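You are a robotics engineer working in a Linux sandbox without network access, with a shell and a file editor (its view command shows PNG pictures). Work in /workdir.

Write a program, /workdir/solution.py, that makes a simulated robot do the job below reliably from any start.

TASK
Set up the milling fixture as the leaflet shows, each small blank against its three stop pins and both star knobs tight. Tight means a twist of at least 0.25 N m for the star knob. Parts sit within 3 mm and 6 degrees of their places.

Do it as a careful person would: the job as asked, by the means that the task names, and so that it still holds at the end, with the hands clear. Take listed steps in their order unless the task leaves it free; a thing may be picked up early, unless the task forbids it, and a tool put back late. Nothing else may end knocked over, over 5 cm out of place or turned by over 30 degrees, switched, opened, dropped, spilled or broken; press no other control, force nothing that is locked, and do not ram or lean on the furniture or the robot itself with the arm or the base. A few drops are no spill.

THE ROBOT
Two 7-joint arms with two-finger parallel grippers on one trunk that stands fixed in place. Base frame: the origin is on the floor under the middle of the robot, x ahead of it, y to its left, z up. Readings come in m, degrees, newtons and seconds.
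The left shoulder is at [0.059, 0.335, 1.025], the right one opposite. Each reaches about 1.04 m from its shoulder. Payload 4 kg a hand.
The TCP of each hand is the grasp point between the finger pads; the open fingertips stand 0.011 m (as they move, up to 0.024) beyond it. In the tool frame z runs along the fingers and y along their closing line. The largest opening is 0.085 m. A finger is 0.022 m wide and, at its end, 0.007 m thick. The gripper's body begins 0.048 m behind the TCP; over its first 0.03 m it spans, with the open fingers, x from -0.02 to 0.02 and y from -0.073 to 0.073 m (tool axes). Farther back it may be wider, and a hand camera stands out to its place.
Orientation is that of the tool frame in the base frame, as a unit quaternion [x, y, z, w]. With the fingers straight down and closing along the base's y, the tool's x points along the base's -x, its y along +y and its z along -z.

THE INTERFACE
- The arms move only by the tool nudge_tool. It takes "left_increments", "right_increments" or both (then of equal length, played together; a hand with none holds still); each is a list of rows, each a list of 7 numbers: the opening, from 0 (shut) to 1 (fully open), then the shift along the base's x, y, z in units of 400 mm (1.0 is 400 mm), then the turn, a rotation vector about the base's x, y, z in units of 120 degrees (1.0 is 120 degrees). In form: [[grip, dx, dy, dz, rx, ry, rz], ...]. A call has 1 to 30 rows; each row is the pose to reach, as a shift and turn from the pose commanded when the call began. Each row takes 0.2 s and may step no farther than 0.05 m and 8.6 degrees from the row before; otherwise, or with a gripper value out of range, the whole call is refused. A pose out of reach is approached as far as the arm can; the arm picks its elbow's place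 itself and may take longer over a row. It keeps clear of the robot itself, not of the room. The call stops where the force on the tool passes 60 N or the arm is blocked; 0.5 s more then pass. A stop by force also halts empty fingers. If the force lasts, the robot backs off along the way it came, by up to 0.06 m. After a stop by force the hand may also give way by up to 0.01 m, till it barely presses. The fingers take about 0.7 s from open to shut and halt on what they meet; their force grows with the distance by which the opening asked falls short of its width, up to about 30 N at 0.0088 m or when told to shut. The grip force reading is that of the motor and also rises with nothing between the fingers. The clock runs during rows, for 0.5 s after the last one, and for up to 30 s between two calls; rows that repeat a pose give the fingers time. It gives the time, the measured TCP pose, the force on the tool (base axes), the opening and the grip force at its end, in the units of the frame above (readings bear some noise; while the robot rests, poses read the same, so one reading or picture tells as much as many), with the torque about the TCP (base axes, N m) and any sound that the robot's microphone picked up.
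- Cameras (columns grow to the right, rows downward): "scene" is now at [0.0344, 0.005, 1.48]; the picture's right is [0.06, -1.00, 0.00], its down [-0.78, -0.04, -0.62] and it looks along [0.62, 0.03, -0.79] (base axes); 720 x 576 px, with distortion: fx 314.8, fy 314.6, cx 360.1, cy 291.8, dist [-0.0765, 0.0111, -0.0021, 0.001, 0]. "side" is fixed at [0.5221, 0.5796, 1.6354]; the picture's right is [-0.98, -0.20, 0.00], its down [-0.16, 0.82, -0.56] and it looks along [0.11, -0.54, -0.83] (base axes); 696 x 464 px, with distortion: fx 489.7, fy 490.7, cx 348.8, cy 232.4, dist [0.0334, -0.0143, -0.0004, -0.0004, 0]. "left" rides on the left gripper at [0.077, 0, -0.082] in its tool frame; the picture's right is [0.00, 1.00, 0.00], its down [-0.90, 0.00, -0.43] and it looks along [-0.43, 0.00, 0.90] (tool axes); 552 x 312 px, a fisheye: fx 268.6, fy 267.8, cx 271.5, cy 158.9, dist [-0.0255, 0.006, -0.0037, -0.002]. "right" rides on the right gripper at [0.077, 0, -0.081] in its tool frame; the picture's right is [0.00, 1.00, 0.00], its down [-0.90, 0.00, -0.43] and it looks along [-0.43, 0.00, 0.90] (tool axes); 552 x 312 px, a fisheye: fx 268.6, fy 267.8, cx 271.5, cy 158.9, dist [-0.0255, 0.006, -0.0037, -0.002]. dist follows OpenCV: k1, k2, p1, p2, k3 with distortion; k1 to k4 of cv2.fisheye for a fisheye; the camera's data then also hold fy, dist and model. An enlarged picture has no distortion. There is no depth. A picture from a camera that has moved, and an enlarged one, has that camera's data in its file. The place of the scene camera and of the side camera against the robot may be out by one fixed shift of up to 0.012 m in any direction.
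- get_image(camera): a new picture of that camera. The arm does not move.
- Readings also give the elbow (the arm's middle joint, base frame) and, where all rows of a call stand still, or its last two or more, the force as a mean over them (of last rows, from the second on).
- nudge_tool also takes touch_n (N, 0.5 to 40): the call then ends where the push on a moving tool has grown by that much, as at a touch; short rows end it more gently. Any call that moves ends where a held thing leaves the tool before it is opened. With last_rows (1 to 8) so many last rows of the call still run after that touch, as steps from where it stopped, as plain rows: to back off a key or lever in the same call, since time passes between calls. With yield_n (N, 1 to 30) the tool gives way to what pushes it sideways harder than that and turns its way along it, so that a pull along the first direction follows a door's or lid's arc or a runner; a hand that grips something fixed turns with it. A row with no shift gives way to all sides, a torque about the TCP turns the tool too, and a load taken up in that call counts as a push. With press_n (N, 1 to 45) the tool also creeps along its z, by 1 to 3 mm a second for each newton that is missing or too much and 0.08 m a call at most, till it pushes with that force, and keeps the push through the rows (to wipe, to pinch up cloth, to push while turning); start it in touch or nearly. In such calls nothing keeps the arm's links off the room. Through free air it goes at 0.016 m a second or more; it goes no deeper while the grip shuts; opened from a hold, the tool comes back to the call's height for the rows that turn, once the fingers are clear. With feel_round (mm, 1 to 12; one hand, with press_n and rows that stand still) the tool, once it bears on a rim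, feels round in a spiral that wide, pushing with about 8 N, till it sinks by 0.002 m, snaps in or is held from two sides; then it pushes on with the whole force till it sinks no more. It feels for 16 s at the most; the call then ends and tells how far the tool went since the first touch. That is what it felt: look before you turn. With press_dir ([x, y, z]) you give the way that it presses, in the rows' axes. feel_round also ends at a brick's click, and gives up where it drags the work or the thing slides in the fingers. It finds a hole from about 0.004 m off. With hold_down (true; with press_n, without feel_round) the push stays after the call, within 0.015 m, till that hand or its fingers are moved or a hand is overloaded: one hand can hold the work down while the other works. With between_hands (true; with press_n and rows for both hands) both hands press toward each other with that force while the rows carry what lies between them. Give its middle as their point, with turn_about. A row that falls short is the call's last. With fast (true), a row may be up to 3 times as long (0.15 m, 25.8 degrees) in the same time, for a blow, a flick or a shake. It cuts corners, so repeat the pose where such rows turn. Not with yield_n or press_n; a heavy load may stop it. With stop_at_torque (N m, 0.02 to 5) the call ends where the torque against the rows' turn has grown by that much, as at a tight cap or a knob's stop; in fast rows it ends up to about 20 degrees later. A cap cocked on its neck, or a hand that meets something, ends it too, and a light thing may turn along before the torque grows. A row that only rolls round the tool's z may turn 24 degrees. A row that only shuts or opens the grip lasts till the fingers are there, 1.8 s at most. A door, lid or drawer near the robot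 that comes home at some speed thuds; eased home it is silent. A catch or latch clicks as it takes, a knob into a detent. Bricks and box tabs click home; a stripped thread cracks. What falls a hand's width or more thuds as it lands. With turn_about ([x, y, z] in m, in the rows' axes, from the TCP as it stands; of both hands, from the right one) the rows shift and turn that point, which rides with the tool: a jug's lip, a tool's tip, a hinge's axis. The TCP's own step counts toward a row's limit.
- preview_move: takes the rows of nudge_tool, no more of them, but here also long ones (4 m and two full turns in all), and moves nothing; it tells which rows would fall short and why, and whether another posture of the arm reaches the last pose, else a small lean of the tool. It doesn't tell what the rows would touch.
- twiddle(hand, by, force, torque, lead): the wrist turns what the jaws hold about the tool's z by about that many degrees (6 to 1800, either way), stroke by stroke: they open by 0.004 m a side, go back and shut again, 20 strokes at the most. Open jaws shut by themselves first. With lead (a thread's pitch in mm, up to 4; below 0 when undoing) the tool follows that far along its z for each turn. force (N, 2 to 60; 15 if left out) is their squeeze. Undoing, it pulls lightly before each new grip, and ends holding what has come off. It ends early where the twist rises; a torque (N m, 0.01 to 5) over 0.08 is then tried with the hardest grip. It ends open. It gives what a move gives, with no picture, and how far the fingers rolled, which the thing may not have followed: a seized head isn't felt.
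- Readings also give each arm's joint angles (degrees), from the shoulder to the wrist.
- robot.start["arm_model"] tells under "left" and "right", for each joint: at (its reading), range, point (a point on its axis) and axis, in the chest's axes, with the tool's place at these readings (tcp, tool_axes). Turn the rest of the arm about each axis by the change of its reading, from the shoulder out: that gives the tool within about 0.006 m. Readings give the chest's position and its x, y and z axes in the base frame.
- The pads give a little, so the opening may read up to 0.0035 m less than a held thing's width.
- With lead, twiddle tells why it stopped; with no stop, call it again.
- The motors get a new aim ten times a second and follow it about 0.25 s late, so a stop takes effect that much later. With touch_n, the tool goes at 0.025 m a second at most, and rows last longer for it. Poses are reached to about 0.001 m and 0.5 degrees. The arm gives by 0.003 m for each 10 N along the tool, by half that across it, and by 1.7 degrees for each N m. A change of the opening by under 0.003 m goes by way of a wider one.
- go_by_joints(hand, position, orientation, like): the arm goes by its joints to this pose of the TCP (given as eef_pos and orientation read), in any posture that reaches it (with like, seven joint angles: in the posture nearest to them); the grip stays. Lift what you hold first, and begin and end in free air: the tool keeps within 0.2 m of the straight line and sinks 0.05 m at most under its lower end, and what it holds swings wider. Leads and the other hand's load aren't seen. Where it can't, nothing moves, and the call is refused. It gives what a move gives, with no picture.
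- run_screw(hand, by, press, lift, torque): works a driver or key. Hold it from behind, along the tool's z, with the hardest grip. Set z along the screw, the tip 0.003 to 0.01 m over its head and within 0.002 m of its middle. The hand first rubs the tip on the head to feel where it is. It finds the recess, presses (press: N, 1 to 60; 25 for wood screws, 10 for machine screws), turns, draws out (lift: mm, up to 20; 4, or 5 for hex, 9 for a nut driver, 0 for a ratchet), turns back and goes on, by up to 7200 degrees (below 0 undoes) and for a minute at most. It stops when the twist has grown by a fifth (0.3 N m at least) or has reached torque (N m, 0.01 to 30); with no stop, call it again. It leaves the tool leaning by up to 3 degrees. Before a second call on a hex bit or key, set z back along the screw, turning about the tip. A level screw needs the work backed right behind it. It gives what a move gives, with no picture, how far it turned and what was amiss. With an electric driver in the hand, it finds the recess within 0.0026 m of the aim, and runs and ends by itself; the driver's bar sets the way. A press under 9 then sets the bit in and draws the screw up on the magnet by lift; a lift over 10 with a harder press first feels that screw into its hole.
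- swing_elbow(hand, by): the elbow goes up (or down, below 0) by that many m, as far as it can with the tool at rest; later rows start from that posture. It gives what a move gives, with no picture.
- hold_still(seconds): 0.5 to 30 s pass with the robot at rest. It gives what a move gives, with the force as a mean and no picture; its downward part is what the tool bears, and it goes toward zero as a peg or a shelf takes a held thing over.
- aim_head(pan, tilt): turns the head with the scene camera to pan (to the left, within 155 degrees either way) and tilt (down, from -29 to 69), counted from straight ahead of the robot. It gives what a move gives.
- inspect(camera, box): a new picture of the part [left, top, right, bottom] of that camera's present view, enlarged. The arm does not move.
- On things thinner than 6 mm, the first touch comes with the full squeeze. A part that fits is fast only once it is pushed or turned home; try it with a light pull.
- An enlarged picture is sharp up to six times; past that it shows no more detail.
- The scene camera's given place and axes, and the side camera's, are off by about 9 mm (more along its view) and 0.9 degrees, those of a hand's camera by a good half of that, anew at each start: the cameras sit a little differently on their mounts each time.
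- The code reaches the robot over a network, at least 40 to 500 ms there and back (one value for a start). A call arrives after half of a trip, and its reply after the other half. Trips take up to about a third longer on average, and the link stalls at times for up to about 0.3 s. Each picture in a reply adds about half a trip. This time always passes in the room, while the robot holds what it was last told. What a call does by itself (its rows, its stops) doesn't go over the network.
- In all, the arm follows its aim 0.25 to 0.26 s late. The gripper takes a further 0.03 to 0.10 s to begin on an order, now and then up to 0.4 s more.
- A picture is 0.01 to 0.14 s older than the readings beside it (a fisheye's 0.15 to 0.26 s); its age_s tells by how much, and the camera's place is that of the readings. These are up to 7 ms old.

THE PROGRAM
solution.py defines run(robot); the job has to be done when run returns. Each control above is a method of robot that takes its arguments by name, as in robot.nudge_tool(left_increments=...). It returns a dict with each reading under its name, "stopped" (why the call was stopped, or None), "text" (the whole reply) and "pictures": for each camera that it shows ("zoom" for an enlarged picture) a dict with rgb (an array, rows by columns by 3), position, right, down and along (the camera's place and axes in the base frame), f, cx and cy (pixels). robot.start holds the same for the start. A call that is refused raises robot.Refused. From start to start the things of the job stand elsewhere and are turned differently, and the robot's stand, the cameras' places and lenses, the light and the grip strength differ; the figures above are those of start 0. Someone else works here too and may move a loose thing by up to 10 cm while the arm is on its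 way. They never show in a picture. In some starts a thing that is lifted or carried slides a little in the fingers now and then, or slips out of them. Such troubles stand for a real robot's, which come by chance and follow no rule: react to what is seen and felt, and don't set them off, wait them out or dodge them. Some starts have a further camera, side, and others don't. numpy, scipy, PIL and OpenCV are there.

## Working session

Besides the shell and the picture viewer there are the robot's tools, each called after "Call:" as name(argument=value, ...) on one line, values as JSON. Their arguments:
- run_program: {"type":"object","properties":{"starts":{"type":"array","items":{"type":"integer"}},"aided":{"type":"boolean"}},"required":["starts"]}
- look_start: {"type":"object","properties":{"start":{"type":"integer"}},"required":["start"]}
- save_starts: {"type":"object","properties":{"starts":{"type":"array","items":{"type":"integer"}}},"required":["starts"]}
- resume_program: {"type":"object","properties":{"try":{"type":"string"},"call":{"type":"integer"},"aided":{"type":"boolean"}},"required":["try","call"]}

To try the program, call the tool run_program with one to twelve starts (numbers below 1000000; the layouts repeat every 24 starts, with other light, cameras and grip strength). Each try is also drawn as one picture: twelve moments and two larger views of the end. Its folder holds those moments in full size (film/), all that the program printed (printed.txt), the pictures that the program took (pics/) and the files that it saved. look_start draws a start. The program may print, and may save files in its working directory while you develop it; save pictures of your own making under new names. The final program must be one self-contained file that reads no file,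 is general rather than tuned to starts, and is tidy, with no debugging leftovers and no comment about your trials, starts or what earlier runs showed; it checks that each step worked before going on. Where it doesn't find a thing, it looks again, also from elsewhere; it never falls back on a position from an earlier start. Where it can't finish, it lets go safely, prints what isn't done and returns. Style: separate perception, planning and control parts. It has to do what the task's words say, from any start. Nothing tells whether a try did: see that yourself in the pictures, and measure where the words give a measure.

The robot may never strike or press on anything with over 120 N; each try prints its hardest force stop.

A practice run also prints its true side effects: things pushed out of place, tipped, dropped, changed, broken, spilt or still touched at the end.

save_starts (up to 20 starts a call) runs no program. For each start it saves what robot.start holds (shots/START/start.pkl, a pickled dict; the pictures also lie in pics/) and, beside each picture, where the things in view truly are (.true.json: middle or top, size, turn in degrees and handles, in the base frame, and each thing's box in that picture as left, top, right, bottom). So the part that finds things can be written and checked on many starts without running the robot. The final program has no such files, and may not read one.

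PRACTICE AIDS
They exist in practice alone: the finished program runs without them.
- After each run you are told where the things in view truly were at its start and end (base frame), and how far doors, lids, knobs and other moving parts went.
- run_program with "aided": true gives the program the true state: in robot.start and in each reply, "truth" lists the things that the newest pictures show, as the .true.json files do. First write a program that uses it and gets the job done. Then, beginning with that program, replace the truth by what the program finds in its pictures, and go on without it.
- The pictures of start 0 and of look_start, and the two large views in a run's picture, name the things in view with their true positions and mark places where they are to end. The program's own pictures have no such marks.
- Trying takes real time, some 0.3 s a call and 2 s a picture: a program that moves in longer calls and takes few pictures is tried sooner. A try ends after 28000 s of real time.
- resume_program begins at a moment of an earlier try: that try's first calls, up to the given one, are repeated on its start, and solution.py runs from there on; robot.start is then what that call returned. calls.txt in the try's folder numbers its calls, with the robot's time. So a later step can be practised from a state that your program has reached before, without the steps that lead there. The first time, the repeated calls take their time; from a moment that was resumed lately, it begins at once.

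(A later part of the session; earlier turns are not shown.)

View /tmp/m0.png

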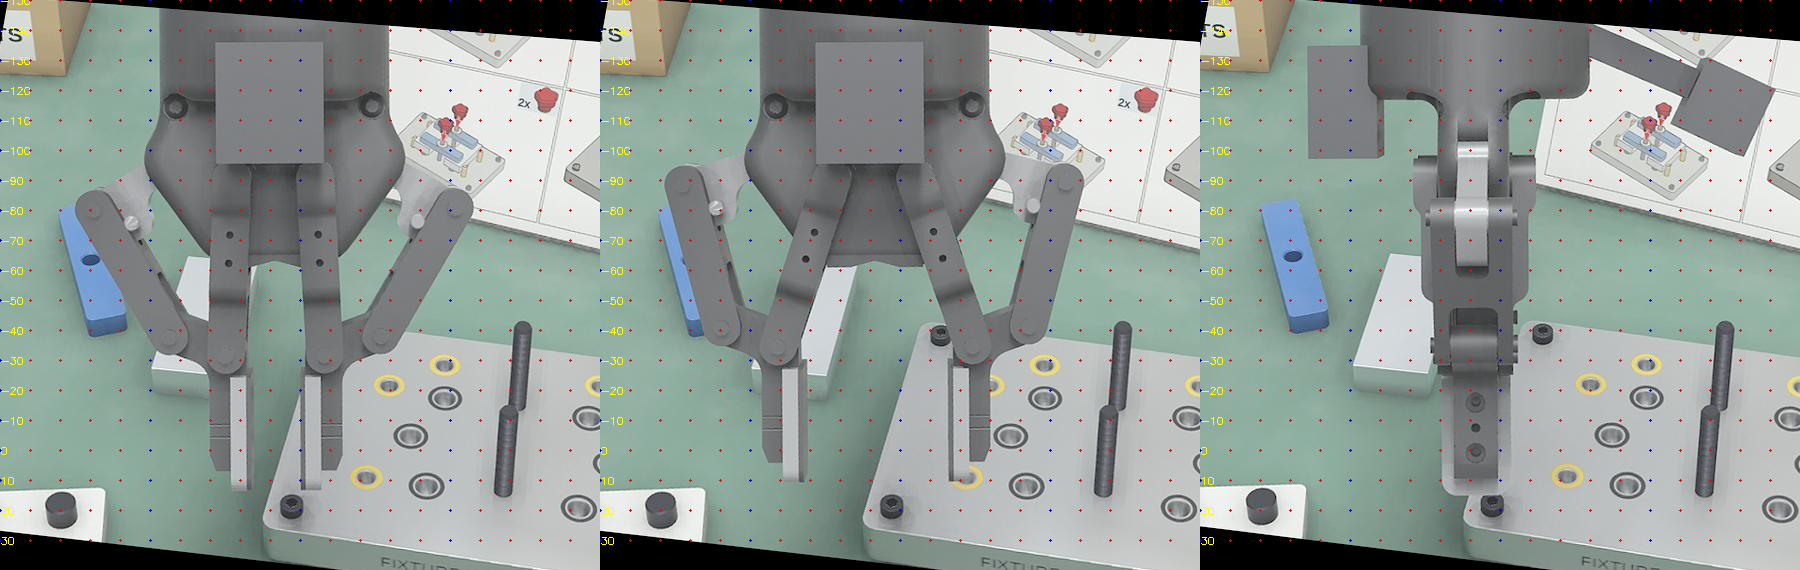

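```bash
mkdir -p /workdir/src; cd /workdir; cat > src/a_model.py <<'E'
"""Set up the milling fixture as its leaflet shows.

Order: six rest buttons, six stop pins, two blanks (each pushed against its three pins), two bridge
clamps, two washers, two star knobs (screwed tight).

The file has five parts: models, perception, planning, control, and the job that ties them together.
Lengths are in mm and angles in degrees; a pose is a 4 x 4 matrix in the robot's base frame.
"""
import itertools
from dataclasses import dataclass, replace
from functools import lru_cache

import cv2
import numpy as np
from scipy.ndimage import map_coordinates
from scipy.optimize import least_squares
from scipy.spatial.transform import Rotation


class Trouble(Exception):
    """A step did not work as planned."""


# ======================================================================================================
# Models: poses, the fixture, its parts and the gripper
# ======================================================================================================

def shift(x=0.0, y=0.0, z=0.0):
    pose = np.eye(4)
    pose[:3, 3] = x, y, z
    return pose


def turn(x=0.0, y=0.0, z=0.0):
    """The pose that turns by this rotation vector."""
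    pose = np.eye(4)
    pose[:3, :3] = cv2.Rodrigues(np.radians([float(x), float(y), float(z)]))[0]
    return pose


def turn_about(point, vector):
    return shift(*point) @ turn(*vector) @ shift(*-np.asarray(point))


def inverse(pose):
    return np.linalg.inv(pose)


def apply(pose, points):
    return np.asarray(points) @ pose[:3, :3].T + pose[:3, 3]


def origin(pose):
    return pose[:3, 3].copy()


def heading(pose):
    """Direction of the pose's x axis, seen from above."""
    return np.degrees(np.arctan2(pose[1, 0], pose[0, 0]))


def wrap(angle, period=360.0):
    return (angle + period / 2) % period - period / 2


def difference(start, end):
    """Shift and rotation vector, in base axes, that lead from one pose to another."""
    rotation = Rotation.from_matrix(end[:3, :3] @ start[:3, :3].T)
    return origin(end) - origin(start), rotation.as_rotvec(degrees=True)


def blend(start, end, share):
    offset, rotation = difference(start, end)
    return shift(*offset * share) @ turn_about(origin(start), rotation * share) @ start


def leaning(azimuth, lean):
    """Tool orientation with the fingers down and leaning toward the azimuth, the camera on top."""
    return turn(z=azimuth) @ turn(y=-lean) @ turn(x=180)


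def circle(radius, z, count=48):
    angle = (np.arange(count) + 0.5) * 2 * np.pi / count
    return np.c_[radius * np.cos(angle), radius * np.sin(angle), np.full(count, float(z))]


def rounded_box(length, width, radius, z):
    corners = circle(radius, z, 24)
    return corners + np.sign(corners) * [length / 2 - radius, width / 2 - radius, 0]


def star(scale, z):
    """Outline of the star knob's five lobes, one of them on the x axis."""
    angle = np.arange(120) * 2 * np.pi / 120
    radius = scale * (17.7 + 1.7 * np.cos(5 * angle))
    return np.c_[radius * np.cos(angle), radius * np.sin(angle), np.full(120, float(z))]


@dataclass(frozen=True, eq=False)
class Kind:
    """A sort of thing. Its frame lies in the middle of the face it rests on, x along its length."""
    name: str
    length: float
    width: float
    height: float
    corner: float               # radius of its corners, seen from above
    colour: str = 'grey'
    shank: float = 0.0          # length of the shank below the resting face
    period: float = 180.0       # turn after which it looks the same; 0 for a round thing
    hull: np.ndarray = None     # points whose silhouette is the edge that shows in pictures
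    bore: float = 0.0           # radius of the hole through its top


BUTTON = Kind('rest button', 16, 16, 11.5, 8, 'black', shank=11.5, period=0,
              hull=np.r_[circle(8, 0), circle(8, 10.7), circle(7.2, 11.5)])
PIN = Kind('stop pin', 12, 12, 28.5, 6, 'brass', shank=11.5, period=0,
           hull=np.r_[circle(6, 0), circle(6, 24), circle(4.2, 28.5)])
BLANK = Kind('small blank', 100, 44, 20, 0.5, hull=rounded_box(99.8, 43.9, 0.5, 20))
CLAMP = Kind('bridge clamp', 112, 24, 14, 4, 'blue', bore=6,
             hull=np.r_[rounded_box(112, 24, 4, 0), rounded_box(112, 24, 4, 14)])
WASHER = Kind('thick washer', 26, 26, 5, 13, period=0, bore=5.5, hull=circle(12.6, 5))
KNOB = Kind('star knob', 39, 39, 31, 19.5, 'red', period=72,
            hull=np.r_[star(1, 20), star(1, 27), star(0.85, 31)])
RACK = Kind('rack', 136, 86, 18.3, 5, hull=rounded_box(136, 86, 5, 18))
TRAY = Kind('washer tray', 100, 40, 4, 1, hull=rounded_box(100, 40, 1, 4))
RIB = Kind('rib of the washer tray', 14, 40, 12, 1)
PLATE = Kind('fixture plate', 160, 240, 0, 8)
STUD = Kind('stud', 10, 10, 58, 5)
SCREW = Kind('corner screw', 13, 13, 6, 6.5)


@dataclass(eq=False)
class Thing:
    kind: Kind
    pose: np.ndarray


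# Places in the plate's frame, which lies in the middle of its top face.
PLATE_THICKNESS = 25.0
BUTTON_HOLES = [(30, -40), (-2, -54), (-36, -40), (30, 40), (-2, 54), (-36, 40)]
PIN_HOLES = [(56, 44), (34, 72), (-36, 72), (56, -44), (34, -72), (-36, -72)]
RINGS = np.array([(x, y, 0.0) for x, y in PIN_HOLES + BUTTON_HOLES])
BLANK_PLACES = [(0, 44), (0, -44)]
STUDS = [(32, 0), (-32, 0)]
SCREWS = list(itertools.product((-66, 66), (-106, 106)))
RACK_SLOTS = list(itertools.product((-46, 0, 46), (-23, 23)))
TRAY_SLOTS = [(-29, 0), (29, 0)]

FULL_OPENING = 85.0
PAD_HALF_WIDTH = 11.0
CAMERA_ON_TOOL = np.array([77.0, 0.0, -82.0])
CAMERA_AXIS = np.array([-0.43, 0.0, 0.903])


def fingertip(opening):
    """How far the fingertips stand beyond the TCP; they swing forward as they close."""
    return np.sqrt(57.5 ** 2 - (opening / 2 - 5.7) ** 2) - 33.0


@lru_cache(maxsize=None)
def gripper_blocks(opening):
    """The hand as convex blocks in the tool frame: (outline in y and z, lowest x, highest x)."""
    gap, tip = opening / 2, fingertip(opening)
    elbow = -66 - opening / 4
    finger = [
        ([(gap, tip), (gap + 7.5, tip), (gap + 7.5, tip - 38), (gap, tip - 38)], PAD_HALF_WIDTH),
        ([(gap + 7, tip - 6.5), (gap + 12.5, tip - 6.5), (gap + 14.5, tip - 12), (gap + 14.5, tip - 38),
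          (gap + 7, tip - 38)], 7.5),
        ([(gap + 7, tip - 18), (gap + 14.5, tip - 18), (gap + 31, tip - 47), (gap + 32.5, tip - 52),
          (gap + 2, tip - 52), (gap + 2, tip - 40)], 11),
        ([(gap + 32.5, tip - 50), (66 + opening / 12, elbow), (52, elbow - 8), (gap + 20, tip - 52)], 11),
        ([(gap + 1.5, tip - 39), (gap + 14, tip - 39), (20, -78), (7, -78)], 16),
    ]
    blocks = [(np.array(outline) * [side, 1], -half, half) for outline, half in finger for side in (1, -1)]
    blocks.append((np.array([(-20, -51), (20, -51), (43, -86), (-43, -86)]), -20, 20))
    blocks.append((np.array([(-38, -105), (38, -105), (38, -150), (-38, -150)]), -38, 38))
    blocks.append((np.array([(-18, -86), (18, -86), (18, -125), (-18, -125)]), -57, -36))
    return blocks


@lru_cache(maxsize=None)
def gripper_points(opening):
    """Points on the hand's surface, in the tool frame."""
    points = []
    for outline, low, high in gripper_blocks(opening):
        pitch = 3.5 if outline[:, 1].max() > -50 else 8.0
        for start, end in zip(outline, np.roll(outline, -1, axis=0)):
            edge = np.linspace(start, end, int(np.linalg.norm(end - start) / pitch) + 1, endpoint=False)
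            for x in np.linspace(low, high, int((high - low) / pitch) + 2):
                points.append(np.c_[np.full(len(edge), x), edge])
    return np.concatenate(points)


def distance_to(thing, points):
    """Signed distance from points to a thing, taken as solid from its top down to the bench."""
    kind = thing.kind
    local = (points - thing.pose[:3, 3]) @ thing.pose[:3, :3]
    x = np.abs(local[..., 0]) - kind.length / 2 + kind.corner
    y = np.abs(local[..., 1]) - kind.width / 2 + kind.corner
    side = np.hypot(np.maximum(x, 0), np.maximum(y, 0)) + np.minimum(np.maximum(x, y), 0) - kind.corner
    up = local[..., 2] - kind.height
    return np.hypot(np.maximum(side, 0), np.maximum(up, 0)) + np.minimum(np.maximum(side, up), 0)


def fixture_things(plate):
    """The bare fixture as obstacles."""
    return ([Thing(PLATE, plate)] + [Thing(STUD, plate @ shift(*at)) for at in STUDS]
            + [Thing(SCREW, plate @ shift(*at)) for at in SCREWS])


def leaflet_steps(plate):
    """Every part at its place on the fixture, in the leaflet's order."""
    on_blanks = BUTTON.height + BLANK.height
    layers = [(BUTTON, BUTTON_HOLES, 0, 0),
              (PIN, PIN_HOLES, 0, 0),
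              (BLANK, BLANK_PLACES, BUTTON.height, 0),
              (CLAMP, STUDS, on_blanks, 90),
              (WASHER, STUDS, on_blanks + CLAMP.height, 0),
              (KNOB, STUDS, on_blanks + CLAMP.height + WASHER.height, 0)]
    return [Thing(kind, plate @ shift(x, y, z) @ turn(z=yaw))
            for kind, places, z, yaw in layers for x, y in places]


E
cat > /tmp/t.py <<'E'
exec(open('src/a_model.py').read())
import time
SH={'left':np.array([60,335,1025.]),'right':np.array([60,-335,1025.])}
def clearance(pts,obs,cap=10):
    best=cap
    for o in obs:
        low=pts[pts[:,2]<o.pose[2,3]+o.kind.height+best]
        if len(low): best=min(best,distance_to(o,low).min())
    return best
def grip(at,az,lean,w,low,ahead):
    return shift(*at)@turn(z=az)@shift(ahead,0,low+11*np.sin(np.radians(abs(lean))))@leaning(0,lean)@shift(z=-fingertip(w))
def reach(h,T): return np.linalg.norm(apply(T,[0,0,-309.5])+[0,0,60]-SH[h])
for px,py in ((700,40),(745,20),(745,60)):
  plate=shift(px,py,765); obs=fixture_things(plate)[1:]; print(px,py)
  for g in leaflet_steps(plate):
    k=g.kind; w={KNOB:36.5}.get(k,k.width); low={BUTTON:1.8,PIN:10,BLANK:4,CLAMP:2,WASHER:0.5,KNOB:12}[k]
    s=''
    for h in SH:
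        best=[]
        for lean in range(5,50,5):
            azs={BLANK:[0],CLAMP:[-90,90]}.get(k,range(-120,121,10))
            for az in azs:
              for ah in ([5] if k not in(BLANK,) else [-5,0,5,10,15]):
                T=grip(origin(g.pose),az,lean,w,low,ah)
                if reach(h,T)<728: best.append((round(clearance(apply(T,gripper_points(w+5)),[o for o in obs if o.pose[2,3]+o.kind.height>g.pose[2,3]+1],5),1),-lean,-abs(az),az,ah))
        s+=f'{h} '+(str([float(x) for x in np.array(max(best))[[0,1,3,4]]]) if best else '-').ljust(32)
    print('  ',k.name.ljust(14),str(origin(g.pose)[:2]-[px,py]).ljust(12),s); obs.append(g)
E
time python3 /tmp/t.py
```

```text
700 40
   rest button    [ 30. -40.]  left [5.0, -10.0, -60.0, 5.0]        right [5.0, -10.0, 30.0, 5.0]         
   rest button    [ -2. -54.]  left [5.0, -5.0, 0.0, 5.0]           right [5.0, -5.0, 0.0, 5.0]           
   rest button    [-36. -40.]  left [5.0, -5.0, -40.0, 5.0]         right [5.0, -5.0, -40.0, 5.0]         
   rest button    [30. 40.]    left [5.0, -5.0, 40.0, 5.0]          right [5.0, -25.0, -20.0, 5.0]        
   rest button    [-2. 54.]    left [5.0, -5.0, 0.0, 5.0]           right [5.0, -15.0, 0.0, 5.0]          
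   rest button    [-36.  40.]  left [5.0, -5.0, 40.0, 5.0]          right [5.0, -5.0, 40.0, 5.0]          
   stop pin       [56. 44.]    left [5.0, -10.0, 0.0, 5.0]          right [5.0, -20.0, 20.0, 5.0]         
   stop pin       [34. 72.]    left [5.0, -5.0, -10.0, 5.0]         right [5.0, -20.0, 10.0, 5.0]         
   stop pin       [-36.  72.]  left [5.0, -5.0, 0.0, 5.0]           right [5.0, -10.0, 0.0, 5.0]          
   stop pin       [ 56. -44.]  left [5.0, -15.0, -10.0, 5.0]        right [5.0, -15.0, -10.0, 5.0]        
   stop pin       [ 34. -72.]  left [5.0, -15.0, 0.0, 5.0]          right [5.0, -10.0, 0.0, 5.0]          
   stop pin       [-36. -72.]  left [5.0, -5.0, 0.0, 5.0]           right [5.0, -5.0, 0.0, 5.0]           
   small blank    [ 0. 44.]    left [5.0, -5.0, 0.0, 10.0]          right [5.0, -15.0, 0.0, 10.0]         
   small blank    [  0. -44.]  left [5.0, -5.0, 0.0, 10.0]          right [5.0, -5.0, 0.0, 10.0]          
   bridge clamp   [32.  0.]    left [5.0, -15.0, -90.0, 5.0]        right [5.0, -25.0, 90.0, 5.0]         
   bridge clamp   [-32.   0.]  left [5.0, -5.0, 90.0, 5.0]          right [5.0, -5.0, 90.0, 5.0]          
   thick washer   [32.  0.]    left [5.0, -10.0, 0.0, 5.0]          right [5.0, -15.0, 0.0, 5.0]          
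   thick washer   [-32.   0.]  left [5.0, -5.0, 0.0, 5.0]           right [5.0, -5.0, 0.0, 5.0]           
   star knob      [32.  0.]    left [5.0, -10.0, 0.0, 5.0]          right [5.0, -15.0, 0.0, 5.0]          
   star knob      [-32.   0.]  left [5.0, -5.0, 0.0, 5.0]           right [5.0, -5.0, 0.0, 5.0]           
745 20
   rest button    [ 30. -40.]  left [5.0, -25.0, 20.0, 5.0]         right [5.0, -15.0, 30.0, 5.0]         
   rest button    [ -2. -54.]  left [5.0, -15.0, 0.0, 5.0]          right [5.0, -10.0, 0.0, 5.0]          
   rest button    [-36. -40.]  left [5.0, -10.0, -60.0, 5.0]        right [5.0, -5.0, -40.0, 5.0]         
   rest button    [30. 40.]    left [5.0, -10.0, -30.0, 5.0]        right [5.0, -30.0, -10.0, 5.0]        
   rest button    [-2. 54.]    left [5.0, -5.0, 0.0, 5.0]           right [5.0, -20.0, 10.0, 5.0]         
   rest button    [-36.  40.]  left [5.0, -5.0, 40.0, 5.0]          right [5.0, -10.0, 60.0, 5.0]         
   stop pin       [56. 44.]    left [5.0, -15.0, -30.0, 5.0]        right [5.0, -25.0, 20.0, 5.0]         
   stop pin       [34. 72.]    left [5.0, -10.0, 0.0, 5.0]          right [5.0, -25.0, 10.0, 5.0]         
   stop pin       [-36.  72.]  left [5.0, -5.0, 0.0, 5.0]           right [5.0, -15.0, 0.0, 5.0]          
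   stop pin       [ 56. -44.]  left [5.0, -20.0, -20.0, 5.0]        right [5.0, -20.0, 20.0, 5.0]         
   stop pin       [ 34. -72.]  left [5.0, -20.0, -10.0, 5.0]        right [5.0, -15.0, 0.0, 5.0]          
   stop pin       [-36. -72.]  left [5.0, -10.0, 0.0, 5.0]          right [5.0, -5.0, 0.0, 5.0]           
   small blank    [ 0. 44.]    left [5.0, -5.0, 0.0, 0.0]           right [5.0, -20.0, 0.0, 10.0]         
   small blank    [  0. -44.]  left [5.0, -15.0, 0.0, 10.0]         right [5.0, -10.0, 0.0, 10.0]         
   bridge clamp   [32.  0.]    left [5.0, -45.0, -90.0, 5.0]        right -                               
   bridge clamp   [-32.   0.]  left [5.0, -10.0, -90.0, 5.0]        right [5.0, -15.0, 90.0, 5.0]         
   thick washer   [32.  0.]    left [5.0, -15.0, -10.0, 5.0]        right [5.0, -20.0, 0.0, 5.0]          
   thick washer   [-32.   0.]  left [5.0, -5.0, 0.0, 5.0]           right [5.0, -10.0, 0.0, 5.0]          
   star knob      [32.  0.]    left [5.0, -15.0, -20.0, 5.0]        right [5.0, -20.0, 0.0, 5.0]          
   star knob      [-32.   0.]  left [5.0, -5.0, -20.0, 5.0]         right [5.0, -10.0, 0.0, 5.0]          
745 60
   rest button    [ 30. -40.]  left [5.0, -20.0, 20.0, 5.0]         right [5.0, -20.0, 20.0, 5.0]         
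   rest button    [ -2. -54.]  left [5.0, -10.0, 0.0, 5.0]          right [5.0, -10.0, 10.0, 5.0]         
   rest button    [-36. -40.]  left [5.0, -5.0, -40.0, 5.0]         right [5.0, -15.0, 20.0, 5.0]         
   rest button    [30. 40.]    left [5.0, -10.0, -30.0, 5.0]        right [5.0, -35.0, -10.0, 5.0]        
   rest button    [-2. 54.]    left [5.0, -5.0, 0.0, 5.0]           right [5.0, -30.0, -10.0, 5.0]        
   rest button    [-36.  40.]  left [5.0, -5.0, 40.0, 5.0]          right [5.0, -25.0, -10.0, 5.0]        
   stop pin       [56. 44.]    left [5.0, -15.0, 10.0, 5.0]         right [5.0, -30.0, 50.0, 5.0]         
   stop pin       [34. 72.]    left [5.0, -10.0, 0.0, 5.0]          right [5.0, -30.0, 10.0, 5.0]         
   stop pin       [-36.  72.]  left [5.0, -5.0, 0.0, 5.0]           right [5.0, -20.0, 0.0, 5.0]          
   stop pin       [ 56. -44.]  left [5.0, -20.0, -20.0, 5.0]        right [5.0, -20.0, 20.0, 5.0]         
   stop pin       [ 34. -72.]  left [5.0, -20.0, 0.0, 5.0]          right [5.0, -15.0, 0.0, 5.0]          
   stop pin       [-36. -72.]  left [5.0, -5.0, -10.0, 5.0]         right [5.0, -5.0, 0.0, 5.0]           
   small blank    [ 0. 44.]    left [5.0, -5.0, 0.0, 10.0]          right [5.0, -25.0, 0.0, 10.0]         
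   small blank    [  0. -44.]  left [5.0, -10.0, 0.0, 10.0]         right [5.0, -15.0, 0.0, 10.0]         
   bridge clamp   [32.  0.]    left [5.0, -40.0, -90.0, 5.0]        right -                               
   bridge clamp   [-32.   0.]  left [5.0, -5.0, -90.0, 5.0]         right [5.0, -25.0, 90.0, 5.0]         
   thick washer   [32.  0.]    left [5.0, -15.0, 0.0, 5.0]          right [5.0, -25.0, 0.0, 5.0]          
   thick washer   [-32.   0.]  left [5.0, -5.0, 0.0, 5.0]           right [5.0, -15.0, 0.0, 5.0]          
   star knob      [32.  0.]    left [5.0, -15.0, 0.0, 5.0]          right [5.0, -25.0, 0.0, 5.0]          
   star knob      [-32.   0.]  left [5.0, -5.0, 0.0, 5.0]           right [5.0, -15.0, 0.0, 5.0]          
real	0m5.437s
user	0m5.412s
sys	0m0.078s
```

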